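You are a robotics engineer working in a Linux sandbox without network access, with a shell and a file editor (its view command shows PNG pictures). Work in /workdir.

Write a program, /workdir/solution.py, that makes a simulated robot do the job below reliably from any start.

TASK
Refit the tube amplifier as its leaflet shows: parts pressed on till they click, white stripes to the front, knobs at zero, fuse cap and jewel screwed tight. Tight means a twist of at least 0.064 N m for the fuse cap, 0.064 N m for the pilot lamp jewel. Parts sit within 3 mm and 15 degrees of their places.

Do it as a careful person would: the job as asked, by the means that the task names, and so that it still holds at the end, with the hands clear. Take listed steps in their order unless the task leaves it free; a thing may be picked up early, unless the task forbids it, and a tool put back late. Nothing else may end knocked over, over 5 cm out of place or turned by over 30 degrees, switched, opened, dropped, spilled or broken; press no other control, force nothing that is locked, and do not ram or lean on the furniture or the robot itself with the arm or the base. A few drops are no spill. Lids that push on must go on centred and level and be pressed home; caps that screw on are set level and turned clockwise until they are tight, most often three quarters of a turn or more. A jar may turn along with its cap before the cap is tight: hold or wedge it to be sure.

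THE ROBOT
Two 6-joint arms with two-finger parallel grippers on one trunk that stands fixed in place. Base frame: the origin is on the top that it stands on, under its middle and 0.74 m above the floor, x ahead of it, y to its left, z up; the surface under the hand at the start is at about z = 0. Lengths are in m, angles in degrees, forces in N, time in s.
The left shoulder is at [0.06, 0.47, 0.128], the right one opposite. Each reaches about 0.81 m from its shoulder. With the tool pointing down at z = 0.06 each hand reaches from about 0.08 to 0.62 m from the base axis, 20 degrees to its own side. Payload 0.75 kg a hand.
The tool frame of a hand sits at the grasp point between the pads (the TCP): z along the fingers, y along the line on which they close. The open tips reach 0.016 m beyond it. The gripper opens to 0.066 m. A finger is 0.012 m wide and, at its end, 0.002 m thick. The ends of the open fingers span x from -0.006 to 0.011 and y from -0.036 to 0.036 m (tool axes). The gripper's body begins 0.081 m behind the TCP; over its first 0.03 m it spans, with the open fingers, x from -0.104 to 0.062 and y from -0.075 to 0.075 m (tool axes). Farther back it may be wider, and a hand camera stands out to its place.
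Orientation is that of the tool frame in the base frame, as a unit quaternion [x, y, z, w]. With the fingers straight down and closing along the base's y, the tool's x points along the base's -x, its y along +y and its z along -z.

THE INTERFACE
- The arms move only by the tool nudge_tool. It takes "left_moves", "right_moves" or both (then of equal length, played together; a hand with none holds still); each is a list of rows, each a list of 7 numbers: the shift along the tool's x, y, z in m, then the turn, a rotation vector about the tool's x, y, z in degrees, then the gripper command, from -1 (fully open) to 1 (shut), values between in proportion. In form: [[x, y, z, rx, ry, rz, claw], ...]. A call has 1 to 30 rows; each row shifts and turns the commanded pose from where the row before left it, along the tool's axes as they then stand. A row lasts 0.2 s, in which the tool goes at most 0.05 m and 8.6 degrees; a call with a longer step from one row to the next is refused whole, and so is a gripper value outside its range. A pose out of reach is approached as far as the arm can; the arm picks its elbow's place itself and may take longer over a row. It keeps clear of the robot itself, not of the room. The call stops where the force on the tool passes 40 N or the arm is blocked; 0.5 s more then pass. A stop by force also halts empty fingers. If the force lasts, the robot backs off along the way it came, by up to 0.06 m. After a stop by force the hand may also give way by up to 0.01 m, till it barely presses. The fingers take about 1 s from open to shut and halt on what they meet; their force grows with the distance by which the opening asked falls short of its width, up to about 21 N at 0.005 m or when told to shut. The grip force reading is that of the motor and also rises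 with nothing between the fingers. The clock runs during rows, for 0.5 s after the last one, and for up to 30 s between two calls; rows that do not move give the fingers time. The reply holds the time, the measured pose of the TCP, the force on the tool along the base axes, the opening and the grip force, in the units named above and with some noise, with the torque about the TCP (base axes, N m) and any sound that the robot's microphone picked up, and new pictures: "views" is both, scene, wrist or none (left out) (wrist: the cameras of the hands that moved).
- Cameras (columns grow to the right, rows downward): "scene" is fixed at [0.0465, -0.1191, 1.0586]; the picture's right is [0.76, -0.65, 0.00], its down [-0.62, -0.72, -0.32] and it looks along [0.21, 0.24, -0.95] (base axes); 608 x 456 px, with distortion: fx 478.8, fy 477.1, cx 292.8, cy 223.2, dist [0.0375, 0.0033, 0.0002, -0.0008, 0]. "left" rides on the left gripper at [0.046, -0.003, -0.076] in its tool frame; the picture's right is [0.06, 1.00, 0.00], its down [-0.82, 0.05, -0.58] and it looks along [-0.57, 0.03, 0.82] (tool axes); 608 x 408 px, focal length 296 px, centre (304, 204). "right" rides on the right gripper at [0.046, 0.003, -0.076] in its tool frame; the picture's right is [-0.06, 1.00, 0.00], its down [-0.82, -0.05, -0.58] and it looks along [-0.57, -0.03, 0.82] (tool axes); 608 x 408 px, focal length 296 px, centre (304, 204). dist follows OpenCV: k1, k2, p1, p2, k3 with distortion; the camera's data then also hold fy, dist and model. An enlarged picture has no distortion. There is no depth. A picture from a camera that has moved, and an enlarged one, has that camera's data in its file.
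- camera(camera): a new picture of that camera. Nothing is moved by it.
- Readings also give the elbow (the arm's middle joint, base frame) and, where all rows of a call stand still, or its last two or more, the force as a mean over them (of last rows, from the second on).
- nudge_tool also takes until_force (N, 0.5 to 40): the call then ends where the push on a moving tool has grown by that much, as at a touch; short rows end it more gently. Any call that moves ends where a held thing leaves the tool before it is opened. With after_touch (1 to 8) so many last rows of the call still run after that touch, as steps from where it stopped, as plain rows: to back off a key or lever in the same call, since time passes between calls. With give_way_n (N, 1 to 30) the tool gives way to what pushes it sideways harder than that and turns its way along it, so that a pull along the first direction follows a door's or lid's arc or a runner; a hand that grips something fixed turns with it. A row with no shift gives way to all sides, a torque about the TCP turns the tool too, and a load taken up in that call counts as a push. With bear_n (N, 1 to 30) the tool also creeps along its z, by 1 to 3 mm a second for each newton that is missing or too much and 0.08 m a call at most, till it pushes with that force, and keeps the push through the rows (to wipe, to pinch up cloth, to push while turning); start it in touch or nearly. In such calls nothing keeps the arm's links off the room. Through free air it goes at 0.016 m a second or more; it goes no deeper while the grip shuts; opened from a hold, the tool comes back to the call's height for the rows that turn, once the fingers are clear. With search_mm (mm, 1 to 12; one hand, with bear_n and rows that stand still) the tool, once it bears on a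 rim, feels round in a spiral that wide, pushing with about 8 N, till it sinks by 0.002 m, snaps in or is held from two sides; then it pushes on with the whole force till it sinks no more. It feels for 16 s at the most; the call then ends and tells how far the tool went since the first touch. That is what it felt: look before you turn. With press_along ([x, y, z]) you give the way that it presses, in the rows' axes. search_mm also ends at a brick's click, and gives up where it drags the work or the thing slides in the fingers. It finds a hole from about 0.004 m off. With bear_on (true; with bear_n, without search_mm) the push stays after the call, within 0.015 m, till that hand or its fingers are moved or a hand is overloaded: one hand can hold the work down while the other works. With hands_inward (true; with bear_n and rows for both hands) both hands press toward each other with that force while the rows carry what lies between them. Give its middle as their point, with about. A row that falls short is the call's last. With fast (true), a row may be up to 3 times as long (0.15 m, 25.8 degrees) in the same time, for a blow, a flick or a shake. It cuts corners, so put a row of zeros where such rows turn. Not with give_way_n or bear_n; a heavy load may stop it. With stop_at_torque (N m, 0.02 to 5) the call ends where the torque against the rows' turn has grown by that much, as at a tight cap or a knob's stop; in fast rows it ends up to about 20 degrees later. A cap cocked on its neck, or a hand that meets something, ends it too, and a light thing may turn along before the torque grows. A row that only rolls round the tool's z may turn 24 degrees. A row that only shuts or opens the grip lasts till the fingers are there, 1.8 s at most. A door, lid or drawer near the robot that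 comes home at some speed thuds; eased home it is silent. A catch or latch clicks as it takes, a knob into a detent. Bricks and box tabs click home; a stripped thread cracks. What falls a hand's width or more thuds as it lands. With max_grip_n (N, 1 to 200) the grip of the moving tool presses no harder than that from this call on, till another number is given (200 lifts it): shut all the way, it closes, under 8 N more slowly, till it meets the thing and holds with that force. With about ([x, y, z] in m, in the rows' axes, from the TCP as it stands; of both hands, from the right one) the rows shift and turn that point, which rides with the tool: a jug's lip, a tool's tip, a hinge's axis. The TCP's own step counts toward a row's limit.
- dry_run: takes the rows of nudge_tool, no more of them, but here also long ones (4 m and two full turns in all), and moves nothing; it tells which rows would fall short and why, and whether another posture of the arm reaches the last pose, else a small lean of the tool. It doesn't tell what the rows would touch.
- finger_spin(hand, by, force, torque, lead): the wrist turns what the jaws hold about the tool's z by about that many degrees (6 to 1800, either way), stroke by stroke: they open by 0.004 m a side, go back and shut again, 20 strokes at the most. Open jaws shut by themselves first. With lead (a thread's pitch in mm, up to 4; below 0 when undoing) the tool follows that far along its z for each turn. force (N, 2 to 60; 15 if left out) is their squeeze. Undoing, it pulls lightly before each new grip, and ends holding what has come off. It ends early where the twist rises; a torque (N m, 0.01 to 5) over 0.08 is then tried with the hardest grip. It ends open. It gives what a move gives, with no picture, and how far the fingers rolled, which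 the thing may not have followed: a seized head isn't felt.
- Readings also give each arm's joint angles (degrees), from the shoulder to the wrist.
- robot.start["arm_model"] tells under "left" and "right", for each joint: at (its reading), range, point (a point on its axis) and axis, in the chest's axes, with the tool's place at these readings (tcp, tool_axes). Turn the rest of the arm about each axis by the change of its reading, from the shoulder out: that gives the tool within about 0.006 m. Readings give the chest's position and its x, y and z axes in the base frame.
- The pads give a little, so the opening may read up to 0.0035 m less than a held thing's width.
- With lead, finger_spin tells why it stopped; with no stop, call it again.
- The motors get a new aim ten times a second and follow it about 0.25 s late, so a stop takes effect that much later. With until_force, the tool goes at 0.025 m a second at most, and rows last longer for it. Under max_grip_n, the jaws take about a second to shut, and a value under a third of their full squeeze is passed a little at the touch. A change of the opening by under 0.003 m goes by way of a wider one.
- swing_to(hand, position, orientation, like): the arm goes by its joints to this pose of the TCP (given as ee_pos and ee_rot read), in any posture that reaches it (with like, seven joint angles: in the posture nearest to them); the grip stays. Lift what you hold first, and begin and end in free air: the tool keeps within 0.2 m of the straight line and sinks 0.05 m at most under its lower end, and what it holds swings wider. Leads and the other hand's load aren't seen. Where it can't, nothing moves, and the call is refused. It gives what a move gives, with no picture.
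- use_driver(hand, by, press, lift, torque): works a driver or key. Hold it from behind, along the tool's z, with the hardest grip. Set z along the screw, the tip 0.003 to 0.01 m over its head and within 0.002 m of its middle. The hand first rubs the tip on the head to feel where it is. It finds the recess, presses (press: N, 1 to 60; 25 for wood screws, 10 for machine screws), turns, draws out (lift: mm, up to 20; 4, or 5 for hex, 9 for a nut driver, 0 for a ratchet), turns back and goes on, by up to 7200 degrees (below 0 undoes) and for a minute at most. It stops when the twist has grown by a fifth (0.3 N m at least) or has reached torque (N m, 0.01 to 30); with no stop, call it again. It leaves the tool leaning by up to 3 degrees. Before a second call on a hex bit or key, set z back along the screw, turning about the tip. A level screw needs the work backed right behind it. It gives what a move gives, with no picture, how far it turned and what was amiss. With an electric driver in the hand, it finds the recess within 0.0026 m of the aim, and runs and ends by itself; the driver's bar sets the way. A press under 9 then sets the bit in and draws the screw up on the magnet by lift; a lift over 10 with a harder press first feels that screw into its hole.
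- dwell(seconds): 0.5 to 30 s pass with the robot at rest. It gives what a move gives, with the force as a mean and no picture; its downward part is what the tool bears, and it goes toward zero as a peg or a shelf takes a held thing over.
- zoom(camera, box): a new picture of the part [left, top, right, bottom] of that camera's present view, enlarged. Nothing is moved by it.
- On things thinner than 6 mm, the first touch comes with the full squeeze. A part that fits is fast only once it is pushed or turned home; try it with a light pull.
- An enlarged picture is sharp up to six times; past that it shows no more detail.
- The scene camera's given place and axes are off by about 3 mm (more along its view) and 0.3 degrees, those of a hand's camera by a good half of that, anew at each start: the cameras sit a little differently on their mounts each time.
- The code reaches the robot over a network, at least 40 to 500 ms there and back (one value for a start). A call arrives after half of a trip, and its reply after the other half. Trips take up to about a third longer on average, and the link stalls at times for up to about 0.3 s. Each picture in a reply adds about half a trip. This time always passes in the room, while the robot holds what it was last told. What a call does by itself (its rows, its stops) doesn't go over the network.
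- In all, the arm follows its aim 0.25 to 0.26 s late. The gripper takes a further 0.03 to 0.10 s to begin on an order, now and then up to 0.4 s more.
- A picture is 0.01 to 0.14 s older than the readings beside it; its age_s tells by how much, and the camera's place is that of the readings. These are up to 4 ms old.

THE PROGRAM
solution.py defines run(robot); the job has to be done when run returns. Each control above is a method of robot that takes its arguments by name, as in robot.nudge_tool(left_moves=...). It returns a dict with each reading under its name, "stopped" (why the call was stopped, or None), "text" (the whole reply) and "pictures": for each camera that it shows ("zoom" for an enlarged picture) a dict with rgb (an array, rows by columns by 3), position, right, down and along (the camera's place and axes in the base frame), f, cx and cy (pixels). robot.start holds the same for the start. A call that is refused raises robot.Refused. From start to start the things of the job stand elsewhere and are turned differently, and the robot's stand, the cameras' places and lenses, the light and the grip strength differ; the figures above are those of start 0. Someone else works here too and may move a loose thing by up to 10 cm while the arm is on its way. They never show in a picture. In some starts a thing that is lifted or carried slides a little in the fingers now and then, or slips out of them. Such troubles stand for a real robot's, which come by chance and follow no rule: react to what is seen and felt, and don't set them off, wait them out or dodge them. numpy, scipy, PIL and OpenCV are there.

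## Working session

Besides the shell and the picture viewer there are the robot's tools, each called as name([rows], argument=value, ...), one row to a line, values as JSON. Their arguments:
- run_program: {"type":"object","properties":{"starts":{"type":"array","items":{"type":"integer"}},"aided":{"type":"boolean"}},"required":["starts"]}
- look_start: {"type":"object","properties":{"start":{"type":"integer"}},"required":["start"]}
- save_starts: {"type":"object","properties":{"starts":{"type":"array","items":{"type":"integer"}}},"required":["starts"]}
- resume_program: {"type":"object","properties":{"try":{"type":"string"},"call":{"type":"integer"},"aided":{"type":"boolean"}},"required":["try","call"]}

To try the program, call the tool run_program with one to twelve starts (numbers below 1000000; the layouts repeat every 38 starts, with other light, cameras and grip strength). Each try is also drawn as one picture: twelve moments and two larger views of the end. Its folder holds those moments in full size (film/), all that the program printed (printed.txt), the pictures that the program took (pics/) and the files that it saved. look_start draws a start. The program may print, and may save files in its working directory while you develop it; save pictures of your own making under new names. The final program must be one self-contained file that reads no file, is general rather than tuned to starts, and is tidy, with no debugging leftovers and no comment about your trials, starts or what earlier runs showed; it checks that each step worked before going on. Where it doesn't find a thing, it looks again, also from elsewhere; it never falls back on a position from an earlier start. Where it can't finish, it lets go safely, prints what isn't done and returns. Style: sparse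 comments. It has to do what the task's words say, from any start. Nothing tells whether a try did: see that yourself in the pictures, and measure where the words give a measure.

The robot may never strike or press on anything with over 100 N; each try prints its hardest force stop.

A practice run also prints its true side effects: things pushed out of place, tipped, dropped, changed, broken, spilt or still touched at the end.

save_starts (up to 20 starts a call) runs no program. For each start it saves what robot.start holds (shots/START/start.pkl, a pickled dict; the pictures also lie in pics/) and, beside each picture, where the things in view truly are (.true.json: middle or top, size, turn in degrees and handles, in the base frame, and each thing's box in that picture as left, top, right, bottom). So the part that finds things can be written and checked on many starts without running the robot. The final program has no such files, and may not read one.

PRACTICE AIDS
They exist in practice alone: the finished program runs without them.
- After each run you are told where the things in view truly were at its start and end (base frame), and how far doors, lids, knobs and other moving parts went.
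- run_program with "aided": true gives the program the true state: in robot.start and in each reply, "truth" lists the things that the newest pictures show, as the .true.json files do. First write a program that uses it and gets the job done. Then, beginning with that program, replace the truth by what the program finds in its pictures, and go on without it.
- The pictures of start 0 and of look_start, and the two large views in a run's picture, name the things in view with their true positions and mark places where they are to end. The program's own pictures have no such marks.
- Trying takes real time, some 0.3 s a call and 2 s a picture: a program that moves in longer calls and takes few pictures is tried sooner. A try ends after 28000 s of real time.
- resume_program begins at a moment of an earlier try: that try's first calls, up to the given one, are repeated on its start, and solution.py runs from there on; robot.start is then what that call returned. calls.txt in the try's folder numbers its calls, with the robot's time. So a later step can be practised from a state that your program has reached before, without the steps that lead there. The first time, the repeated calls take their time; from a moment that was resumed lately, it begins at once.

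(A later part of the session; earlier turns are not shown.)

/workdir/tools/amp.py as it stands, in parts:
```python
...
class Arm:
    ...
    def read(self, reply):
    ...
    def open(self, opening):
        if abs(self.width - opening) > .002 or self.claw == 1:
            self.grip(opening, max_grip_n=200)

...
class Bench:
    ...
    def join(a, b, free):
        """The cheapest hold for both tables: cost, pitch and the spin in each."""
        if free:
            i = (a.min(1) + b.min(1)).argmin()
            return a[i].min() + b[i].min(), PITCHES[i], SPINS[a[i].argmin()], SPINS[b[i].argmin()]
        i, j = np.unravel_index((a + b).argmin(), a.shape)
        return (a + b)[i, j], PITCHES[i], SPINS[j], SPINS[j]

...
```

```bash
cd /workdir && cat src/e_bench.py src/f_plan.py
```

```text
# ---------------------------------------------------------------- what stands where

Kind = namedtuple('Kind', 'hold depth width rim seat places spin')
PREAMPS = [(-2.05, 10.17), (-57, 10.15), (-112, 10.17)]
# Height of the hold and its depth beyond the TCP, width there, heights of the socket's rim and of the seated foot.
KINDS = dict(
    power=Kind(.072, .007, .0294, .0157, .0025, [(-52, -55.8), (-112, -55.8)], 180),
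    rectifier=Kind(.054, .005, .038, .0157, .0025, [(7.95, -55.8)], 180),
    capacitor=Kind(.053, .007, .0348, .0157, .0025, [(115.77, 12.12), (57.9, 12.15)], 180),
    preamp=Kind(.036, .007, .0218, .010, .0024, PREAMPS, None),
    shield=Kind(.045, .007, .0281, .0595, .002, PREAMPS, None),
    bulb=Kind(.020, .0105, .0124, .010, 0, [(82.85, 68.1)], None),
    fuse=Kind(.027, .011, .0064, .020, .001, [(124.8, 68.1)], None),
    jewel=Kind(.012, .010, .0236, .028, .004, [(82.85, 68.1)], None),
    cap=Kind(.018, .008, .0235, .033, .0115, [(124.8, 68.1)], None),
    knob=Kind(.013, .009, .0206, .0147, .004, [(u + .2, 66.1) for u in DIALS], 135))
SOCKETS = dict(power=(.018, .0157), rectifier=(.018, .0157), capacitor=(.018, .0157), preamp=(.013, .0167),
               bulb=(.0105, .010), fuse=(.011, .02), knob=(.004, .0147))
BLOCKS = [corners(on_deck(-148, -93, -56), on_deck(148, 93, 0)), corners(on_deck(58, -88, 0), on_deck(140, -26, 64))]
CIRCLE = np.c_[np.cos(np.arange(20) * np.pi / 10), np.sin(np.arange(20) * np.pi / 10), np.zeros(20)]
ROBOT = [CIRCLE * .045 + UP] + [CIRCLE * .07 + shoulder(sign) + UP * .05 for sign in (-1, 1)]
# Height of what shows best of a part that is mostly clear glass.
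CORES = dict(bulb=.006, preamp=.032)
SURE = .55
MARGINS, DREAD = np.array([0, .0015, .003, .0045, .006, .009, .0135, .021]), np.array([30, 15, 8, 4, 2, 1, .5, .2])


class Part:
    """Its pose has z along its axis from the foot, and x toward its stripe or pointer."""

    def __init__(self, kind, P, score=1.):
        self.kind, self.pose, self.score = kind, P, score
        self.shape, self.spec = SHAPES[kind], KINDS[kind]
        self.place, self.hole, self.grip, self.width = None, None, None, 0.

    @property
    def lying(self):
        return bool(self.pose[2, 2] < .7)

    @property
    def middle(self):
        return apply(self.pose, UP * self.shape.height / 2)

    @property
    def core(self):
        return apply(self.pose, UP * CORES[self.kind]) if self.kind in CORES else self.middle

    def freedom(self, across, up):
        """The twists by which its pose may be off."""
        return [*SLIDE[:2] * across] + [SLIDE[2] * up] * (up > 0) + [about(UP, self.core - self.pose[:3, 3], .15)] * self.lying

    def hull(self, margin=0.):
        ring = CIRCLE * (self.shape.radius + margin)
        return np.r_[ring - UP * margin, ring + UP * (self.shape.height + margin)]

    def distance(self, points):
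        X, half = apply(inv(self.pose), points), self.shape.height / 2
        return np.hypot((norm(X[:, :2], axis=1) - self.shape.radius).clip(0), (np.abs(X[:, 2] - half) - half).clip(0)).min()


def postures(kind, spot):
    """The part standing on this spot, and lying there in every direction."""
    standing = Part(kind, pose(p=spot))
    axis, foot = spot + UP * standing.shape.radius, pose(p=spot - standing.core)
    return [standing] + [Part(kind, pose(rz(a) @ ry(np.pi / 2), axis) @ foot) for a in rad(np.arange(0, 360, 20))]


class Relief:
    """Heights over the bench, grown by several margins."""

    def __init__(self, heights):
        self.layers = np.stack([cv2.dilate(heights, cv2.getStructuringElement(cv2.MORPH_ELLIPSE, (2 * round(m / CELL) + 1,) * 2))
                                + np.float32(m / 3) for m in MARGINS], -1)

    def under(self, points):
        j, i = np.rint(cell_of(points)).astype(int).T
        return self.layers[i.clip(0, PLAN[0] - 1), j.clip(0, PLAN[1] - 1)]

    def danger(self, points):
        depth = (self.under(points) - points[:, 2:]).max(0)
        return DREAD @ np.clip(depth / .002, 0, 1) + 1000 * max(depth[0], 0)


def raise_to(plan, points):
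    np.maximum(plan, paint(np.zeros_like(plan), points, float(points[:, 2].max())), out=plan)


class Bench:
    """The rack, the parts and whatever else stands about."""

    def __init__(self):
        self.chassis, self.rack = None, None
        self.parts, self.emptied, self.mistaken = [], [], []
        self.clutter = np.zeros(PLAN, np.float32)

    def seat(self, kind, k):
        spec = KINDS[kind]
        return self.chassis @ pose(rz(rad(spec.spin or 0)), on_deck(*spec.places[k], 1000 * spec.seat))

    def blocks(self):
        return [apply(self.chassis, b) for b in BLOCKS]

    def rack_block(self, margin=0.):
        return apply(self.rack, corners([-RACK[0] - margin, -RACK[1] - margin, 0], RACK + [margin, margin, 0]))

    def racked(self, spot):
        return (np.abs(apply(inv(self.rack), [*spot[:2], 0])) < RACK).all()

    def relief(self, *skipped):
        plan = self.clutter.copy()
        for block in self.blocks() + [self.rack_block()] + ROBOT:
            raise_to(plan, block)
        for kind, (radius, height) in SOCKETS.items():
            for u, v in KINDS[kind].places:
                raise_to(plan, apply(self.chassis, on_deck(u, v, 1000 * height) + radius * CIRCLE))
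        for part in self.parts:
            if part not in skipped and part.grip is None:
                raise_to(plan, apply(part.pose, part.hull()))
        return Relief(plan)

    def loose(self, kind):
        return [p for p in self.parts if p.kind == kind and p.place is None]

    def seated(self, kind, k):
        """The parts that are in the socket for this one."""
        return [p for p in self.parts if p.place == k and p.spec.places == KINDS[kind].places]

    def missing(self, kind):
        return len(KINDS[kind].places) - sum(p.kind == kind for p in self.parts)

    def map_clutter(self, views):
        heights = np.arange(0, .125, .015)
        bare = bare_bench(views, heights)
        plan = np.where(bare.any(0), heights[bare.argmax(0)], .125).astype(np.float32)
        plan = cv2.dilate(plan * cv2.morphologyEx(np.uint8(plan > 0), cv2.MORPH_OPEN, np.ones((4, 4))), np.ones((7, 7)))
        paint(plan, apply(self.chassis, corners(on_deck(-170, -120), on_deck(170, 115))), 0)
        paint(plan, self.rack_block(.02), 0)
        boards = self.boards(views, bare[0])
        self.clutter = np.where(cv2.dilate(boards, np.ones((19, 21))) > 0, boards, plan)
        return bare[0]

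    @staticmethod
    def boards(views, bare):
        """Heights of the leaflets, which lean back from a pale edge that has no bench behind it."""
        x, y, heights = CELLS[..., 0], CELLS[0, :, 1], np.zeros(PLAN, np.float32)
        paper = cv2.morphologyEx(np.uint8(colour_map(views, 'paper', .003) > .5), cv2.MORPH_OPEN, np.ones((3, 5))) > 0
        edge = np.where(paper & ~bare & (x > .49) & (x < .66), x, 1).min(0)
        runs, count = label(median_filter(bare[(x[:, 0] > .59) & (x[:, 0] < .62)].mean(0), 21) < .5)
        for k in range(1, count + 1):
            run = runs == k
            if (edge[run] < 1).sum() < 25:
                continue
            slopes = np.linspace(-.12, .12, 49)[:, None]
            feet = edge[run] - slopes * y[run]
            votes = (np.abs(feet[:, ::4, None] - feet[:, None]) < .002).sum(-1) * (edge[run][::4] < 1)
            i, j = np.unravel_index(votes.argmax(), votes.shape)
            depth, along = x - slopes[i] * y - feet[i, 4 * j], y + slopes[i] * x
            foot = along[(np.abs(depth - .012) < .003) & ~bare & binary_dilation(run, iterations=14)]
            heights = np.maximum(heights, np.clip(2.9 * (depth + .003), 0, .3) * (along > foot.min() - .002) * (along < foot.max() + .002))
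        return heights.astype(np.float32)

    def doubts(self, part):
        """How often a close look has not found such a part at this pose."""
        return sum(p.kind == part.kind and p.lying == part.lying and norm(p.middle - part.middle) < .015 for p in self.mistaken)

    def verify(self, views, part, bonus=0., count=5):
        """The part as the best views show it near its pose."""
        views, P = best_views(views, apply(part.pose, UP * part.shape.height * .7), count), part.pose
        fits = sorted((fit([v], part.shape, P, part.freedom(.003, 0), Edges=Silhouette) for v in views), key=lambda f: -f[1])[:3]
        if not fits:
            return Part(part.kind, P, 0.)
        score = np.mean([s for _, s in fits]) + bonus - .12 * self.doubts(part) - .06 * part.lying
        return Part(part.kind, shifted(P, np.mean([gap(Q, P) for Q, _ in fits], 0)), score)

    def unclaimed(self, kind):
        free = paint(np.where(self.clutter > SHAPES[kind].height + .04, .6, 1).astype(np.float32), self.blocks()[0], 0)
        for part in self.parts:
            paint(free, apply(part.pose, part.hull(.002)), 0)
        return free

    def find_standing(self, views, kind, bare):
        free = self.unclaimed(kind)
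        if kind != 'capacitor':
            free *= paint(np.clip(1.6 * mean_within(bare, .03, .02), 0, 1), self.rack_block(), 0)
        if kind in RINGS:
            free *= ring_map(views, *RINGS[kind])
        if kind in PATCHES:
            free *= patch_map(views, *PATCHES[kind]).clip(0)
        for strength, spot in peaks(free, self.missing(kind) + 2):
            racked = self.racked(spot)
            part = self.verify(views, Part(kind, pose(p=[*spot, .006 * racked])), .3 * strength - .15)
            part.hole = tuple(spot) if racked else None
            yield part

    def find_stray(self, views, kind, bare):
        """The part on each unexplained patch that has its outline, standing or lying, on the bench or the rack."""
        standing, *lying = postures(kind, np.zeros(3))
        racked, free = paint(np.zeros(PLAN, np.float32), self.rack_block(), 1), self.unclaimed(kind)
        grey = np.where(racked, *(mosaic(views, greyness, floor + standing.shape.radius) for floor in (RACK[2], 0)))
        scores = [standing_out(grey * (free > 0), apply(p.pose, p.hull(-.001))) for p in lying[:len(lying) // 2]]
        scores.append(standing_out(~bare * (free > 0) * (1 - racked), standing.hull(-.001)))
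        for score, spot in peaks(np.max(scores, 0) * free, self.missing(kind) + 4, .03):
            part = postures(kind, [*spot, RACK[2] * self.racked(spot)])[1]
            part.score = score - .15 * self.doubts(part)
            yield part

    def wanted(self, part):
        return self.missing(part.kind) and all(p.distance(part.middle[None]) > .002 for p in self.parts)

    def adopt(self, found, least):
        for part in sorted(found, key=lambda p: -p.score):
            if part.score > least and self.wanted(part):
                self.parts.append(part)

    def scrutinize(self, found, closeup):
        """Settle these doubtful finds by an enlarged picture of each."""
        looked = []
        for part in sorted(found, key=lambda p: -p.score)[:8]:
            if self.wanted(part) and all(norm(part.core - p.core) > .015 for p in looked):
                guesses = [part] if part.hole else postures(part.kind, [*part.core[:2], RACK[2] * self.racked(part.core)])
                view = closeup(np.concatenate([apply(p.pose, p.hull(.008)) for p in guesses]))
                for guess in guesses:
                    guess.pose, guess.score = fit([view], guess.shape.plain, guess.pose, guess.freedom(.006, .001)) if view else (guess.pose, 0)
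                looked.append(max(guesses, key=lambda p: p.score))
                dev_scrutiny(part, looked[-1], view)  #dev
                self.adopt(looked, .46 - .04 * looked[-1].lying)
        self.adopt(looked, .36)

    def take_stock(self, views, closeup):
        for view in views:
            view.blocks = self.blocks()
        self.rack = find_rack(views)
        bare = self.map_clutter(views)
        known = [self.verify(views, p, .05) for p in self.parts if p.place is None and p.hole is None]
        self.parts = [p for p in self.parts if p.place is not None]
        for kind, holes in RACK_HOLES.items():
            for hole in holes:
                part = Part(kind, self.rack @ pose(p=hole))
                part.hole = hole
                if hole not in self.emptied and self.doubts(part) < 2:
                    self.parts.append(part)
        self.adopt(known, SURE)
        for kind in filter(self.missing, ('capacitor', 'shield', 'knob', 'jewel', 'cap', 'bulb')):
            known += self.find_standing(views, kind, bare)
            self.adopt(known, SURE + .2 * (kind == 'bulb'))
        for kind in filter(self.missing, KINDS):
            self.scrutinize([p for p in known if p.kind == kind and p.score > .3], closeup)
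            if self.missing(kind):
                self.scrutinize(list(self.find_stray(views, kind, bare)), closeup)
        count, labels, stats, middles = cv2.connectedComponentsWithStats(np.uint8(self.clutter > 0))
        for k in range(1, count):
            if stats[k, 4] < 900 and min(norm(cell_of(p.middle) - middles[k]) for p in self.parts) < .042 / CELL:
                self.clutter[labels == k] = 0
        for part in self.parts:
            paint(self.clutter, apply(part.pose, part.hull(.008)), 0)
            if part.kind in MARKS and part.place is None and not part.lying:
                part.pose = part.pose @ pose(rz(find_mark(best_views(views, part.middle, 14), part.kind, part.pose)[0]))


# ---------------------------------------------------------------- choosing how to hold a part

PITCHES, SPINS = rad([0, 8, -8, 16, -16, 24, -24, 32, -32, 40, -40, 48, -48, 56, 64]), rad(np.arange(0, 360, 10))
SCREWED = ('jewel', 'cap')
# The cost of standing a part on the bench on the way, and of fitting it with the hand leaning by 10 degrees.
DETOUR = dict(power=25, rectifier=25, capacitor=12, preamp=20, fuse=20, bulb=14, shield=5, jewel=5, cap=5, knob=4)
PINCHES = dict(shield=.054, capacitor=.066)
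LEANING = dict(jewel=1e3, cap=1e3, knob=1, shield=1.2)
PRINTED = np.array([on_deck(u, v) for _, u, v, _ in WORDS] + [on_deck(u + d, 66 + e) for u in DIALS for d, e in ((-12, 6), (12, 6), (0, -13))])
Move = namedtuple('Move', 'cost part arm hold opening goal place')


def hold(spec, spin, pitch):
    """The tool's pose in the frame of a held part."""
    return pose(downward(spin, pitch), UP * spec.hold) @ pose(p=[-.002, 0, -spec.depth])


def grasping(spec, P, H):
    """The tool's pose at H on a part at P, with the fingertips kept off what that rests on."""
    floor = P[2, 3] - spec.width / 2 * (P[2, 2] < .7)
    return moved(P @ H, UP * max(0, floor + .001 - apply(P @ H, finger(0, 1)[:24])[:, 2].min()))


def strain(q):
    return (max(0, rad(42) - q[2]) / rad(10)) ** 2 + (q[3] / rad(45)) ** 2 + (max(0, abs(q[5]) - rad(150)) / rad(10)) ** 2 \
        + (max(0, q[4] - rad(115)) / rad(5)) ** 2


def pose_cost(arm, relief, T, opening, rise):
    q = None if arm.joints(T) is None else arm.joints(moved(T, UP * rise))
    return np.inf if q is None else strain(q) + relief.danger(apply(T, hand_points(round(opening, 3))))


def hold_costs(arm, relief, spec, P, opening, rise, chassis=None):
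    """The cost of each pitch and spin of the hand on a part at this pose."""
    table = np.full((len(PITCHES), len(SPINS)), np.inf)
    if norm(P[:2, 3] - shoulder(arm.sign)[:2]) > .76:
        return table
    for i, pitch in enumerate(PITCHES):
        for j, spin in enumerate(SPINS):
            T = grasping(spec, P, hold(spec, spin, pitch))
            if abs(T[2, 1]) < .1 or P[2, 2] > .7:
                table[i, j] = pose_cost(arm, relief, T, opening, rise)
            if chassis is not None and table[i, j] < np.inf:
                seen = apply(inv(moved(T, UP * (rise + .015)) @ arm.mount) @ chassis, PRINTED)
                u, v = (seen[:, :2] / np.maximum(seen[:, 2:], 1e-3)).T
                table[i, j] += .5 * max(0, 5 - ((np.abs(u) < .95) & (v < -.2) & (v > -.65)).sum())
    return table


def moves(bench, arms, parts, k, spec, room, whim):
    """The ways to bring one of these parts to its place k, or first to a spot on the bench."""
    kind, shape = parts[0].kind, parts[0].shape
    seat, opening, free = bench.seat(kind, k), spec.width + room, spec.spin is None
    around = bench.relief(*bench.seated(kind, k))
    dislike = LEANING.get(kind, .8) * (PITCHES[:, None] / rad(10)) ** 2 + (kind == 'knob') * (np.arange(len(SPINS)) % 3 > 0)
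    fitting = [hold_costs(arm, around, spec, seat, spec.width + .008, spec.rim - spec.seat + .014, bench.chassis) + dislike
               + whim * np.random.random((len(PITCHES), 1)) + whim * np.random.random(len(SPINS)) for arm in arms]
    if kind in SCREWED:
        for table in fitting:
            ways = [np.cumprod([np.roll(table[0], way * j) < table[0].min() + 4 for j in range(1, 6)], 0).sum(0) for way in (1, -1)]
            table[0] += 16 / (1 + ways[0] + ways[1])

    def join(a, b, free):
        """The cheapest hold for both tables: cost, pitch and the spin in each."""
        if free:
            i = (a.min(1) + b.min(1)).argmin()
            return a[i].min() + b[i].min(), PITCHES[i], SPINS[a[i].argmin()], SPINS[b[i].argmin()]
        i, j = np.unravel_index((a + b).argmin(), a.shape)
        return (a + b)[i, j], PITCHES[i], SPINS[j], SPINS[j]

    found, stops, slant = [], None, .1 * (PITCHES[:, None] / rad(10)) ** 2
    for part in parts:
        relief = bench.relief(part)
        rise = .02 + (RACK[2] - part.pose[2, 3] if part.hole else 0) + max(shape.height - spec.hold, 0)
        taking = [hold_costs(arm, relief, spec, part.pose, opening, rise) + slant for arm in arms]
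        for arm, a, b in zip(arms, taking, fitting):
            cost, pitch, spin, other = join(a, b, free)
            if free or not part.lying:
                found.append(Move(cost, part, arm, hold(spec, spin, pitch), opening, seat @ pose(rz(other - spin)), k))
        if found and min(m.cost for m in found) < DETOUR[kind] + min(table.min() for table in fitting):
            continue
        if stops is None:
            stops = []
            for P in spare_spots(bench):
                tables = [hold_costs(arm, around, spec, P, opening, .03 + shape.height - spec.hold) + slant for arm in arms]
                onward = [min(join(np.roll(a, -j, 1), b, free)[0] for a, b in zip(tables, fitting)) for j in range(len(SPINS))]
                stops.append((P, tables, onward))
        for P, tables, onward in stops:
            for arm, a, b in zip(arms, taking, tables):
                for j, later in enumerate(onward):
                    cost, pitch, spin, _ = join(a, np.roll(b, -j, 1), False)
                    cost += DETOUR[kind] + (min(onward) if part.lying else later)
                    found.append(Move(cost, part, arm, hold(spec, spin, pitch), opening, P @ pose(rz(SPINS[j])), None))
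    return found


def shifts(bench, arms, part):
    """The ways to lay a part down elsewhere, turned so that a hand can stand it up from there."""
    spec, relief, opening = part.spec, bench.relief(part), part.spec.width + .012
    cost = lambda arm, P, H: pose_cost(arm, relief, grasping(spec, P, H), opening, .04)
    goals = [lying.pose for spot in spare_spots(bench) for lying in postures(part.kind, spot[:3, 3])[1:]]
    onward = [min(cost(arm, P, hold(spec, 0, PITCHES[-1])) for arm in arms) for P in goals]
    for arm in arms:
        for H in (hold(spec, spin, way * rad(pitch)) for spin, way in ((0, 1), (np.pi, -1)) for pitch in (90, 75, 105, 120)):
            taking = cost(arm, part.pose, H) + 2 * abs(H[2, 2])
            for P, later in zip(goals, onward):
                yield Move(taking + cost(arm, P, H) + later, part, arm, H, opening, P, None)


def plan(bench, arms, parts, k, whim=0.):
    """The cheapest move; a part in a tight spot is pinched with the very tips."""
    spec, cheapest = parts[0].spec, lambda found: min(found, key=lambda m: m.cost)
    best = cheapest(moves(bench, arms, parts, k, spec, .012, whim))
    if best.cost > 50:
        pinch = spec._replace(hold=PINCHES.get(parts[0].kind, spec.hold), depth=.011)
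        pinched = cheapest(moves(bench, arms, parts, k, pinch, .006, whim))
        best = pinched if pinched.cost + 15 < best.cost else best
    relief = bench.relief(best.part)
    taking = lambda H: pose_cost(best.arm, relief, grasping(spec, best.part.pose, H), best.opening, .04)
    if best.part.lying:
        shift = cheapest(shifts(bench, arms, best.part))
        best = shift if shift.cost + 15 < taking(best.hold) else best
    elif best.place is None:
        best = best._replace(hold=min((pose(rz(rad(a))) @ best.hold for a in sorted(range(-6, 7), key=abs)), key=taking))
    if best.cost > 200:
        raise Trouble('no hand can get at it')
    return best


def pressing(bench, arms, part):
    """The arm and the pose in which to press on top of a fitted part."""
    spec, relief = part.spec._replace(hold=part.shape.height, depth=.016), bench.relief(*bench.seated(part.kind, part.place))
    tables = np.array([hold_costs(arm, relief, spec, part.pose, .018, .03, bench.chassis) + (PITCHES[:, None] / rad(10)) ** 2 for arm in arms])
    n, i, j = np.unravel_index(tables.argmin(), tables.shape)
    return arms[n], part.pose @ hold(spec, SPINS[j], PITCHES[i])


def spare_spots(bench):
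    """Clear spots on the bench: one for both arms and one near each."""
    layers = bench.relief().layers
    room = np.minimum(cv2.distanceTransform(np.uint8(layers[..., 0] < .002), cv2.DIST_L2, 5) * CELL, .065)
    spots = []
    for middle in ([.16, 0], [.18, .15], [.18, -.15]):
        _, _, _, (j, i) = cv2.minMaxLoc(room - .15 * norm(CELLS - middle, axis=-1))
        spots.append(pose(p=[*CELLS[i, j], 0]))
    return spots
```

```bash
cd /workdir && cat src/a_geom.py src/z_dev.py tools/mk.sh tools/sum.py
```

```text
import re
from collections import namedtuple
from contextlib import suppress
from functools import lru_cache

import cv2
import numpy as np
from scipy.ndimage import binary_dilation, label, median_filter
from scipy.spatial.transform import Rotation as Rot

inv, norm, rad, deg = np.linalg.inv, np.linalg.norm, np.radians, np.degrees
UP = np.array([0., 0, 1])


def rx(a):
    c, s = np.cos(a), np.sin(a)
    return np.array([[1, 0, 0], [0, c, -s], [0, s, c]])


def ry(a):
    c, s = np.cos(a), np.sin(a)
    return np.array([[c, 0, s], [0, 1, 0], [-s, 0, c]])


def rz(a):
    c, s = np.cos(a), np.sin(a)
    return np.array([[c, -s, 0], [s, c, 0], [0, 0, 1]])


def turn(v):
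    return cv2.Rodrigues(np.array(v, float))[0]


def rotvec(R):
    v = np.array([R[2, 1] - R[1, 2], R[0, 2] - R[2, 0], R[1, 0] - R[0, 1]]) / 2
    s, c = norm(v), (np.trace(R) - 1) / 2
    if c < -.9:
        return Rot.from_matrix(R).as_rotvec()
    return v * np.arctan2(s, c) / s if s > 1e-12 else v


def swing(a, b):
    """The least turn that takes direction a to b."""
    axis = np.cross(a, b)
    return turn(axis * np.arctan2(norm(axis), a @ b) / (norm(axis) + 1e-12))


def pose(R=np.eye(3), p=(0, 0, 0)):
    T = np.eye(4)
    T[:3, :3], T[:3, 3] = R, p
    return T


def shifted(T, x):
    return pose(turn(x[:3]) @ T[:3, :3], T[:3, 3] + x[3:])


def moved(T, d):
    return pose(T[:3, :3], T[:3, 3] + d)


def about(axis, point, angle):
    """The twist that turns a pose about a point, given from its origin."""
    return angle * np.r_[axis, np.cross(point, axis)]


def gap(A, B):
    return np.r_[rotvec(A[:3, :3] @ B[:3, :3].T), A[:3, 3] - B[:3, 3]]


def apply(T, X):
    return np.asarray(X) @ T[:3, :3].T + T[:3, 3]


def unit(v):
    return v / norm(v, axis=-1, keepdims=True)


def wrap(a):
    return (a + np.pi) % (2 * np.pi) - np.pi


def first(tries):
    return next((t for t in tries if t is not None), None)


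def jacobian(f, x, h=1e-6):
    r = f(x)
    return r, np.stack([(f(x + h * e) - r) / h for e in np.eye(len(x))], 1)


def downward(yaw=0., pitch=0.):
    """Tool pointing down; a positive pitch swings the fingers away from the camera's side."""
    return rz(yaw) @ ry(np.pi - pitch)


# ---------------------------------------------------------------- arm geometry

LIMITS = rad([[-175, -104, 24, -118, 12, -175], [175, 70, 178, 118, 126, 175]])
UPPER, FORE, HAND = np.array([.0596, 0, .3]), .3, .1998


def shoulder(sign):
    return np.array([.06, -.47 * sign, .128])


def chain(sign, q):
    """Tool pose, elbow, wrist and the joint axes."""
    A = rz(sign * q[0]) @ ry(q[1])
    B = A @ ry(q[2])
    C = B @ rz(sign * q[3]) @ ry(q[4])
    elbow = shoulder(sign) + A @ UPPER
    wrist = elbow + FORE * B[:, 2]
    axes = np.array([sign * UP, A[:, 1], A[:, 1], sign * B[:, 2], C[:, 1], sign * C[:, 2]])
    return pose(C @ rz(sign * q[5]), wrist + HAND * C[:, 2]), elbow, wrist, axes


def solve(sign, T):
    """Joint angles for a tool pose, or None."""
    w = T[:3, 3] - HAND * T[:3, 2] - shoulder(sign)
    waist, upper, bend = np.arctan2(w[1], w[0]), norm(UPPER), np.arctan2(UPPER[0], UPPER[2])
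    c = (w @ w - upper ** 2 - FORE ** 2) / (2 * upper * FORE)
    if abs(c) > .995:
        return None
    e = np.arccos(c)
    lift = np.arctan2(norm(w[:2]), w[2]) - np.arctan2(FORE * np.sin(e), upper + FORE * c) - bend
    M = (rz(waist) @ ry(lift + e + bend)).T @ T[:3, :3]
    return np.array([sign * waist, lift, e + bend, sign * np.arctan2(M[1, 2], M[0, 2]),
                     np.arccos(np.clip(M[2, 2], -1, 1)), sign * np.arctan2(M[2, 1], -M[2, 0])])


def weight_torque(sign, q):
    T, elbow, wrist, axes = chain(sign, q)
    base = shoulder(sign)
    hand = .7 * apply(T, [-.01, 0, -.12])
    fore = .35 * (elbow + wrist)
    upper = .8 * (.3 * base + .7 * elbow)
    lever = np.array([0 * base, hand + fore + upper - 2.2 * base, hand + fore - 1.4 * elbow] + [hand - .7 * wrist] * 3)
    return 9.8 * (lever[:, 0] * axes[:, 1] - lever[:, 1] * axes[:, 0])


import pickle, sys, os, time
np.set_printoptions(precision=2, suppress=True, linewidth=200)
MM = np.array([57.3, 57.3, 57.3, 1e3, 1e3, 1e3])
LOGF, TRACE, COUNT, CALLS = None, None, 0, 0
START = int(os.getcwd().split('start')[1]) if 'start' in os.getcwd() else -1
ONLY, LIMIT = {}, 2700
def log(*a):
    global LOGF
    if LOGF is None: LOGF = open('dev.txt', 'w')
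    print(*a, file=LOGF, flush=True)
    trace(log=' '.join(map(str, a)))
def trace(**k):
    global TRACE
    if TRACE is None: TRACE = open('trace.pkl', 'wb')
    pickle.dump(k, TRACE); TRACE.flush()
def pack(v):
    return dict(rgb=cv2.imencode('.jpg', v.rgb[..., ::-1], [cv2.IMWRITE_JPEG_QUALITY, 96])[1], K=v.K, T=v.T, q=v.q, open=np.packbits(v.open), wood=v.wood)
def keep(name, view, **k):
    global COUNT
    COUNT += 1
    pickle.dump(pack(view) | k, open('k%03d_%s.pkl' % (COUNT, name), 'wb'))
def note(a, aims):
    r = a.reply
    trace(side=a.side, t=r['t'], q=a.q, aims=np.float32(aims), width=a.width, force=a.force, torque=r[a.side + '_torque'], bias=a.bias, tool=a.tool(), claw=a.claw)
    if r['t'] > LIMIT: raise TimeoutError
    extra = [l for l in r['text'].split('\n') if not l.startswith(('t:', 'left_', 'right_', 'chest', 'left j', 'right j', 'stopped')) and l.strip() and 'stops so far' not in l[:20]]
    if extra or r['stopped']: log('  !! t%.0f' % r['t'], (r['stopped'] or '')[:70], ' | '.join(extra)[:200])
def dev_views(job, views):
    global COUNT
    COUNT += 1; b = job.bench; c = job.cell
    pickle.dump(dict(chassis=b.chassis, views=[pack(v) for v in views], errors=[a.errors for a in c.arms], mounts=[a.mount for a in c.arms], emptied=b.emptied,
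                     parts=[p.__dict__ | dict(shape=None, spec=None) for p in b.parts]), open('k%03d_survey.pkl' % COUNT, 'wb'))
def dev_survey(job):
    b = job.bench
    log('SURVEY missing', [k for k in KINDS if b.missing(k)], 'scores', np.array([p.score for p in b.parts if p.score != 1 and p.place is None]), 'lying', [p.kind for p in b.parts if p.lying], 'cpu %.0f' % time.process_time())
    pickle.dump((b.chassis, b.rack, b.clutter.astype(np.float16), [p.__dict__ | dict(shape=None, spec=None) for p in b.parts], [a.errors for a in job.cell.arms]), open('k%03d_bench.pkl' % COUNT, 'wb'))
def dev_scrutiny(part, best, view):
    log('scrutiny', part.kind, part.core[:2] * 1000, 'was %.2f' % part.score, 'lying' * part.lying, 'now %.2f' % best.score, 'lying' * best.lying, (best.core - part.core)[:2] * 1000)
    if view: keep('scrut_' + part.kind, view, P=best.pose, P0=part.pose, kind=part.kind)
def dev_check(job, part):
    log('done', part.kind, 'loosened', job.loosened(), 't %.0f' % job.arm.reply['t'], 'cpu %.0f' % time.process_time())
def dev_trouble(job):
    if job.arm is not None: keep('trouble', job.arm.look())
def dev_text(reply):
    if 'heard' in reply['text']: log('  !! camera heard', reply['text'][:200])
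def dev_goal(a, q, free):
    trace(goal=q, free=free)
def dev_pitch(H):
    return deg(np.arcsin(-H[2, 0]))
def dev_wanted(job, kind, k):
    return START not in ONLY or kind in ONLY[START] or (kind, k) in ONLY[START]
def dev_end(job):
    log('END t %.0f' % max(a.reply['t'] for a in job.cell.arms), 'cpu %.0f' % time.process_time())

job_run = run
def run(robot):
    try: job_run(robot)
    except Exception:
        import traceback; log(traceback.format_exc()); print('crash', traceback.format_exc().splitlines()[-1][:80])
#!/bin/sh
cd /workdir; cat src/[a-z]*.py > tools/amp.py; cat tools/amp.py $1 > solution.py; python -c "import ast;ast.parse(open('solution.py').read())"
import sys,re
NUM=r'-?\d+\.\d*'
full='-a' in sys.argv
W=int(([a[2:] for a in sys.argv if a.startswith('-w')]+[330])[0])
for f in [a for a in sys.argv[1:] if a[0]!='-']:
    out=[];cur='';odd=True;quiet=[];t=''
    def flush():
        if cur.strip(): (out if odd or full else quiet).append(cur)
    for l in open(f+'/dev.txt'):
        w=l.split()
        if not w: continue
        v=[float(x) for x in re.findall(NUM,l)]
        if l.startswith('====='):
            flush();odd=False;t=w[-1];cur='%s%s %s c%s p%s%s%s:'%(w[1],w[2],w[3][0],w[5],w[7],' stage' if 'stage' in l else '',' lying' if 'lying' in l else '')
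        elif w[0]=='examine': cur+=' ex'+w[-1][1:];odd|=v[-1]<.4
        elif w[0]=='refit':
            if v[-1]<.35 or abs(v[1])>3 or max(abs(v[3]),abs(v[5]))>3: cur+=' [%.0f° %.1f %.1f %s]'%(v[1],v[3],v[5],w[-1][1:]);odd=True
        elif w[0]=='plunge': cur+=' %.1f'%v[4];odd|=int(w[1])>1
        elif w[0]=='press': cur=re.sub(r' P[^ ]*$','',cur)+' P%s:%s%s'%(w[1],w[2],'!' if 'snap' in l else '');odd|=int(w[1])>15
        elif w[0]=='SURVEY': m=l[l.index('missing')+7:l.index('scores')]+l[l.index('lying')+6:l.index('cpu')];cur+=' SURVEY'+m.replace("'",'').replace(' ','');odd|=len(m)>7 or len(cur)>60
        elif w[0]=='scrutiny': cur+=' ?%s%s>%s'%(w[1][:3],w[w.index('was')+1][1:],w[w.index('now')+1][1:])
        elif w[0]=='roll': cur+=' roll%s+%s'%(w[2],w[3])
        elif w[0]=='tighten': cur+=' tight%s/%s%s'%(w[4],w[1],'?' if w[2]=='True' else '');odd=True
        elif w[0] in('tap','fuse','set'): cur+=' s%s'%v[0];odd|=(v[0]>4 if w[0]!='set' else not 1<v[0]<6.5)
        elif w[0]=='END': t=w[2]
        elif w[0]=='travel':
            if v[0]>3 or int(w[-1])>12: cur+=' <tr%.0f/%s>'%(v[0],w[-1]);odd=True
        elif w[0] in('TROUBLE','Traceback','NOTE') or w[0]=='!!' and 'torque' not in l and not l.strip().endswith('heard: snap'): cur+=' <'+re.sub(r'!! t\d+ *|TROUBLE |heard: |stopped in row \d+ \(\w+ hand\): ','',l.strip())[:40]+'>';odd=True
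    flush();print('#',f[-12:],'t',t,'plain',len(quiet),'|',open(f+'/printed.txt').read().replace('not done: ','-').replace('\n',' ')[:100] if f!='tmp' else '')
    for c in out: print('  ',c[:W])
```

```bash
cd /workdir && ls runs | tail -15; d=$(ls -d runs/031*202*); echo $d; grep -n -B14 -A24 "pop" $d/dev.txt | cut -c1-170 | head -90; d=$(ls -d runs/031*204*); echo $d; grep -n -B14 -A24 "pop" $d/dev.txt | cut -c1-170 | head -70
```

```text
030_start158
030_start161
030_start163
031_start191
031_start196
031_start199
031_start200
031_start201
031_start202
031_start203
031_start204
031_start206
031_start207
031_start208
031_start219
runs/031_start202
227-grip jewel w 21.8 [-0.29 -0.2   0.42  0.44 -1.07 -1.83]
228-refit [-0.24  0.61 -0.   -0.21 -0.71  0.06] wide 0.47 score 0.47
229-hover [-0.09 -0.09  0.01 -0.32 -0.83 -1.2 ]
230-set down short 3.9
231-===== jewel 0 right cost 12.1 pitch 0 [ 0.18 -0.14  0.  ]   t 1132
232-examine jewel [ 0.    0.02 -1.33 -0.18] score 0.62
233-grip jewel w 22.1 [ 0.   -0.04  0.08  0.33 -0.92 -1.47]
234-roll range 1 6
235-pnp [-0.14 -0.13  0.05]
236-refit [ 0.1  -0.02 -0.    0.57 -1.05 -1.  ] wide 0.48 score 0.47
237-pnp [-0.13 -0.1  -0.06]
238-refit [ 0.06 -0.25  0.    0.04 -0.11 -0.18] wide 0.46 score 0.46
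239-hover [-0.33  0.59 -0.26 -0.9  -0.88 -1.82]
240-hover [-0.04 -0.21  0.21 -0.55 -0.19 -0.74]
241:  !! t1178  heard: pop
242-hover [ 0.19  0.31  0.15 -0.23  0.32  2.35]
243-plunge 0 aim [0. 0.] at [1.97 0.13] depth 2.1
244-TROUBLE a part has come loose
245-refit [ 0.05 -0.52 -0.    1.9  -0.01  0.02] wide 0.51 score 0.50
246-hover [ 0.14 -0.46  0.09  0.52 -0.28 -1.11]
247-set down short 4.4
248-===== jewel 0 right cost 12.1 pitch 0 [ 0.18 -0.14  0.  ]   t 1215
249-examine jewel [ 0.   -1.78 -2.58  0.08] score 0.58
250-grip jewel w 22.3 [-0.03 -0.29  0.76 -0.6  -0.46  0.48]
251-roll range 2 6
252-pnp [-0.18 -0.12 -0.04]
253-refit [-0.04 -0.17 -0.    0.47 -1.08 -0.66] wide 0.52 score 0.51
254-pnp [-0.4   0.06  0.18]
255-refit [ 0.06 -0.2  -0.    0.05 -0.05 -0.19] wide 0.50 score 0.50
256-hover [ 0.05 -0.05  0.23 -0.25 -0.24  1.87]
257-hover [ 0.18  0.1  -0.12 -0.2   0.48  0.65]
258-hover [ 0.02 -0.28  0.27  0.22  0.13 -1.42]
259-plunge 0 aim [0. 0.] at [1.02 0.  ] depth 1.7
260-stroke 6 True [ 1.    0.87 -0.77] w 22.0 0.05 t1254
261-stroke 17 True [-2.75  1.25  2.72] w 21.8 0.02 t1260
262-stroke 29 True [-0.41  1.46 -1.34] w 22.7 -0.01 t1265
263-stroke 40 True [ 0.13  1.26 -1.42] w 23.2 0.02 t1268
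264-stroke 51 True [-1.53  1.38 -1.1 ] w 23.6 0.0 t1272
265-lean 12 roll -7 half 25
runs/031_start204
192-grip shield w 27.0 [ 0.17 -0.02  0.3   0.23  0.95  0.  ]
193-refit [ 0.   -0.04 -0.   -1.67 -0.56  0.33] wide 0.86 score 0.85
194-hover [-0.23  0.01  0.23 -0.1  -0.14 -1.9 ]
195-set down short 3.9
196-===== shield 2 left cost 1.7 pitch 0 [ 0.16 -0.    0.  ]   t 1148
197-examine shield [ 0.    0.05 -1.38 -0.18] score 0.86
198-grip shield w 27.0 [-0.08 -0.13  0.35  0.37 -0.24 -1.61]
199-pnp [ 0.16 -0.17 -0.27]
200-refit [ 0.02 -0.42  0.   -0.41 -0.19  0.29] wide 0.71 score 0.71
201-pnp [ 0.18 -0.11 -0.44]
202-refit [-0.02 -0.01 -0.   -0.01 -0.    0.01] wide 0.74 score 0.74
203-hover [-0.48  0.16  0.08 -0.39  0.33  1.98]
204-hover [ 0.06 -0.16 -0.02 -0.39  0.43  0.39]
205-hover [-0.11 -0.28 -0.07  0.26 -0.25  0.24]
206:  !! t1194  heard: pop
207-hover [-0.19  0.22  0.09  0.02  0.16 -2.94]
208-hover [ 0.01 -0.02 -0.27  0.19  0.19 -1.41]
209-TROUBLE a part has come loose
210-refit [ 0.01  0.09 -0.    0.12  0.01 -0.1 ] wide 0.84 score 0.85
211-hover [ 0.31 -0.05 -0.03  0.15  0.08  1.05]
212-set down short 3.0
213-===== shield 2 left cost 1.7 pitch 0 [ 0.16 -0.    0.  ]   t 1231
214-examine shield [ 0.   -0.54 -0.27 -0.44] score 0.87
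215-grip shield w 27.6 [-0.25  0.32  0.42 -0.28 -0.84  0.44]
216-pnp [ 0.05 -0.04 -0.22]
217-refit [-0.02 -0.28  0.   -0.05 -0.13 -0.45] wide 0.74 score 0.74
218-pnp [ 0.29 -0.15 -0.25]
219-refit [ 0.03 -0.01  0.    0.01 -0.03 -0.05] wide 0.75 score 0.75
220-hover [ 0.22 -0.42 -0.22  0.27  0.28 -0.02]
221-hover [-0.02  0.12  0.07  0.52 -0.07 -1.55]
222-hover [ 0.34 -0.11 -0.06 -0.41  0.73 -1.45]
223-hover [-0.05 -0.02 -0.07  0.17  0.04 -1.68]
224-hover [ 0.44 -0.3  -0.16  0.3   0.28 -0.23]
225-rest [ 0.33 -0.41 -0.12  0.66 -0.32 17.42]
226-tap short 0.4
227-  !! t1293  heard: snap
228-press 0 0.2 ['snap']
229-done shield loosened 0 t 1296 cpu 91
230-===== bulb 0 right cost 0.7 pitch 0 [ 0.15 -0.1   0.  ]   t 1296
```

```bash
cd /workdir && cat tools/tr.py; python tools/tr.py runs/031_start204 1183 1200 | cut -c1-200; python tools/tr.py runs/031_start202 1168 1184 | cut -c1-200; grep -c pop runs/03*/dev.txt | grep -v ':0'
```

```text
import sys; sys.path.insert(0,'/workdir/tools')
from amp import *
def trace_of(d):
    f=open(d+'/trace.pkl','rb');out=[]
    while True:
        try: out.append(pickle.load(f))
        except EOFError: return out
if __name__=='__main__':
    T=trace_of(sys.argv[1]);a,b=float(sys.argv[2]),float(sys.argv[3]);t=0
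    for e in T:
        t=e.get('t',t)
        if not a<=t<=b: continue
        if 'log' in e: print('     #',e['log'][:110])
        elif 'goal' in e: print('       miss',deg(last['q']-e['goal']),e['free'])
        else: last=e;print('%.1f'%t,e['side'][0],len(e['aims']),'p',e['tool'][:3,3]*1000,'q6 %.1f w %.1f'%(deg(e['q'][5]),e['width']*1000),'F',e['force'],'tz',e['torque'][2])
1183.9 l 3 p [332.31  74.37 156.66] q6 13.5 w 27.0 F [ 1.  -0.9  0.5] tz 0.05
       miss [ 0.25  0.12  0.16 -0.13 -0.    0.17] True
1185.1 l 3 p [332.93  74.71 156.2 ] q6 13.1 w 27.0 F [-1.9  0.8  0.5] tz 0.0
       miss [ 0.    0.07 -0.02  0.14  0.19 -0.21] True
1186.3 l 3 p [334.02  75.07 155.92] q6 13.4 w 27.0 F [0.1 0.8 0.8] tz -0.06
       miss [-0.    0.02  0.02 -0.16  0.06  0.08] True
1187.7 l 4 p [333.26  75.05 158.52] q6 13.4 w 27.0 F [ 1.7 -3.6  0.5] tz 0.01
       miss [ 0.01 -0.18  0.21  0.01 -0.08  0.  ] True
     # hover [ 0.06 -0.16 -0.02 -0.39  0.43  0.39]
1189.7 l 7 p [333.8   74.52 147.67] q6 13.3 w 27.0 F [0.3 0.2 0.8] tz 0.0
       miss [ 0.08 -0.17  0.23 -0.16 -0.31  0.02] True
     # hover [-0.11 -0.28 -0.07  0.26 -0.25  0.24]
1191.5 l 6 p [333.4   73.56 135.7 ] q6 13.2 w 27.0 F [-0.2 -1.3  0.5] tz -0.01
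       miss [ 0.05  0.3  -0.29  0.16  0.16 -0.1 ] True
1192.7 l 3 p [333.58  76.92 132.09] q6 13.6 w 27.0 F [ 0.  -0.3 -0.5] tz 0.01
       miss [-0.06 -0.01  0.72 -0.19 -0.22  0.27] True
1194.3 l 5 p [333.43  75.93 136.94] q6 13.1 w 27.0 F [ 0.1  0.1 -2.2] tz -0.01
     #   !! t1194  heard: pop
       miss [ 0.02  0.09 -0.18 -0.16  0.51 -0.2 ] True
1195.5 l 3 p [333.81  75.94 137.4 ] q6 13.1 w 27.0 F [ 0.  -1.8 -2.1] tz 0.01
       miss [-0.16 -0.01 -0.07  0.18  0.4  -0.19] True
1196.7 l 3 p [334.96  73.8  137.99] q6 13.4 w 27.0 F [ 2.1 -3.5  0.2] tz -0.04
       miss [ 0.04 -0.08  0.01 -0.14 -0.39  0.09] True
1197.7 l 2 p [334.24  73.31 139.22] q6 13.4 w 27.0 F [ 2.7 -1.4 -1.4] tz 0.0
       miss [-0.02 -0.15  0.01  0.29 -0.41 -0.02] True
1199.1 l 4 p [332.25  76.56 136.24] q6 13.4 w 27.0 F [ 1.2 -0.5  0.7] tz 0.01
       miss [-0.02 -0.17  0.37  0.18  0.25  0.03] True
1169.1 r 5 p [274.67 -16.7   88.56] q6 67.8 w 22.1 F [-0.2  0.5  0.8] tz 0.0
       miss [ 0.02 -0.   -0.08 -0.1  -0.05  0.09] True
1170.4 r 3 p [273.8  -18.32  86.01] q6 67.8 w 22.1 F [-0.2 -0.7  0.3] tz 0.0
       miss [ 0.02  0.11  0.31 -0.08 -0.06  0.1 ] True
1171.9 r 4 p [274.8  -18.28  89.86] q6 67.7 w 22.1 F [-0.3  0.2 -1.8] tz -0.01
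       miss [-0.16  0.03 -0.38  0.14  0.69  0.  ] True
1173.1 r 2 p [273.79 -17.49  90.29] q6 67.7 w 22.1 F [ 0.4  1.9 -1.6] tz -0.03
       miss [ 0.01 -0.01 -0.07  0.1   0.27  0.02] True
1174.4 r 3 p [275.1  -15.3   91.11] q6 67.7 w 22.1 F [ 1.5  2.7 -0.2] tz 0.0
       miss [ 0.02 -0.09 -0.46 -0.    0.05 -0.09] True
1176.1 r 5 p [275.33 -15.85  88.71] q6 68.0 w 22.1 F [-0.7 -0.5  1. ] tz 0.03
       miss [ 0.03  0.03 -0.16 -0.21 -0.3   0.3 ] True
1177.2 r 2 p [274.43 -18.24  85.76] q6 67.8 w 22.1 F [0.5 1.3 0.4] tz -0.02
       miss [-0.02 -0.    0.58 -0.11 -0.48  0.08] True
1178.5 r 3 p [274.18 -19.4   85.89] q6 67.7 w 21.4 F [-0.6 -2.1 -1. ] tz -0.01
     #   !! t1178  heard: pop
       miss [-0.04  0.04  0.33 -0.15  0.15  0.  ] True
1180.1 r 4 p [273.99 -16.18  89.35] q6 67.4 w 21.4 F [-0.2  1.2 -2.1] tz 0.03
       miss [-0.04  0.03 -0.28  0.33  0.15 -0.34] True
1181.4 r 3 p [274.15 -16.85  90.48] q6 67.4 w 21.4 F [ 1.5  2.6 -1.3] tz -0.02
       miss [ 0.05 -0.12 -0.02 -0.02 -0.   -0.34] True
     # hover [ 0.19  0.31  0.15 -0.23  0.32  2.35]
1183.7 r 8 p [276.25 -17.09  83.28] q6 67.4 w 21.4 F [-1.  -2.1 14.3] tz 0.02
       miss [-0.14 -0.33 -0.6  -0.22  0.69  0.05] False
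     # plunge 0 aim [0. 0.] at [1.97 0.13] depth 2.1
     # TROUBLE a part has come loose
runs/030_start124/dev.txt:2
runs/030_start126/dev.txt:2
runs/030_start127/dev.txt:1
runs/030_start130/dev.txt:1
runs/030_start131/dev.txt:2
runs/030_start143/dev.txt:2
runs/030_start153/dev.txt:1
runs/030_start158/dev.txt:6
runs/030_start163/dev.txt:1
runs/031_start202/dev.txt:1
runs/031_start204/dev.txt:1
runs/031_start207/dev.txt:1
runs/031_start208/dev.txt:2
```

```bash
cd /workdir && cat > tmp/s1.py <<'E'
import glob,re,numpy as np
NUM=r'-?\d+\.\d*'
R=[]
for f in sorted(glob.glob('runs/03[01]*/dev.txt')):
    L=open(f).read().split('\n');cur='';seq=[]
    for i,l in enumerate(L):
        if l.startswith('====='): cur=l;seq=[]
        w=l.split()
        if w: seq.append(w[0][:3])
        if 'pop' in l: print(f[5:17],cur[6:30],' '.join(seq[-9:]))
        if l.startswith('rest') and 'shield' in cur:
            v=[float(x) for x in re.findall(NUM,l)]
            nxt=' '.join(L[i+1:i+7])
            nxt=nxt[:nxt.index('=====')] if '=====' in nxt else nxt
            R.append((np.hypot(v[3],v[4]),'snap' in nxt))
R=np.array(R)
for a,b in((0,.4),(.4,.7),(.7,1),(1,1.4),(1.4,2),(2,9)):
    m=(R[:,0]>=a)&(R[:,0]<b);print(a,b,m.sum(),R[m,1].sum())
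E
python tmp/s1.py; sed -n 1,95p src/b_shape.py | grep -n -i "shield\|preamp\|jewel\|bulb\|cap=\|fuse" | cut -c1-220
```

```text
030_start124 preamp 0 left cost 1.3 p === !! TRO !!
030_start124 jewel 0 right cost 12.2  ref pnp ref hov hov hov !! TRO !!
030_start126 preamp 0 left cost 1.3 p === !!
030_start126 bulb 0 left cost 0.7 pit hov plu ref hov plu pre !! pre !!
030_start127 preamp 0 left cost 1.3 p === !!
030_start130 bulb 0 left cost 1.7 pit pnp ref pnp ref hov plu !! pre !!
030_start131 preamp 0 left cost 0.1 p === !!
030_start131 EXP power side cost 0 pi === !! !!
030_start143 jewel 0 right cost 11.9  str str str str str str str str !!
030_start143 knob 0 left cost 0.9 pit pnp ref hov plu pre !! pre res !!
030_start153 preamp 0 left cost 1.3 p === !!
030_start158 preamp 0 left cost 1.3 p === !! TRO !!
030_start158 knob 3 right cost 4.2 pi === exa gri pnp ref pnp ref !!
030_start158 knob 3 right cost 4.2 pi plu ref hov plu ref hov plu !! !!
030_start158 knob 4 right cost 5.6 pi === exa gri pnp ref pnp ref hov !!
030_start158 knob 4 right cost 5.6 pi !! plu ref hov plu ref hov plu pre
030_start158 knob 4 right cost 5.6 pi ref hov plu ref hov plu pre !! pre
030_start163 preamp 0 left cost 1.3 p === !!
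031_start202 jewel 0 right cost 12.1  gri rol pnp ref pnp ref hov hov !!
031_start204 shield 2 left cost 1.7 p gri pnp ref pnp ref hov hov hov !!
031_start207 shield 2 left cost 1.8 p hov hov hov hov res tap !! pre !!
031_start208 power 1 left cost 0.4 pi hov plu pre pre pre !! pre res !!
031_start208 power 1 left cost 0.4 pi don NOT pnp tap pre pre !! pre !!
0 0.4 19 19.0
0.4 0.7 14 14.0
0.7 1 13 13.0
1 1.4 8 8.0
1.4 2 6 6.0
2 9 2 2.0
82:    preamp=Shape([(0, 16), (9.65, 16, 'mica')], [(6.5, 18), (6.5, 34.4, 'plate')], [(0, 35.4), (9.65, 35.4, 'mica')],
85:    shield=Shape([(14.05, 0), (14.05, 63.3, 'steel'), (4.95, 63.3, 'lid'), (0, 63.3, 'hole')]),
86:    bulb=Shape([(4, 0), (4.55, .8, 'brass'), (4.55, 10, 'brass'), (1.25, 10, 'gold'), (.6, 18.3, 'stem'), (0, 18.3, 'stem')],
88:    fuse=Shape([(3.2, 0), (3.2, 6, 'steel'), (0, 6, 'dot')], [(3.2, 26), (3.2, 31.5, 'steel'), (2.65, 32, 'steel'), (0, 32, 'lid')],
90:    jewel=Shape([(11.6, 0), (11.6, 4, 'steel'), (11.9, 15.8, 'steel'), (10.4, 15.8, 'mica'), (10.4, 22.4, 'red'),
92:    cap=Shape([(11.2, 0), (11.2, 8.8, 'black'), (11.75, 8.8, 'black'), (11.75, 27.5, 'black'), (0, 27.5, 'sheen')]),
94:RACKED = dict(fuse=Shape([(0, 16), (3.7, 16, 'hole')], *SHAPES['fuse'].profiles[1:]),
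95:              preamp=Shape([(0, 7), (7, 7, 'dusk')], *SHAPES['preamp'].profiles))
```

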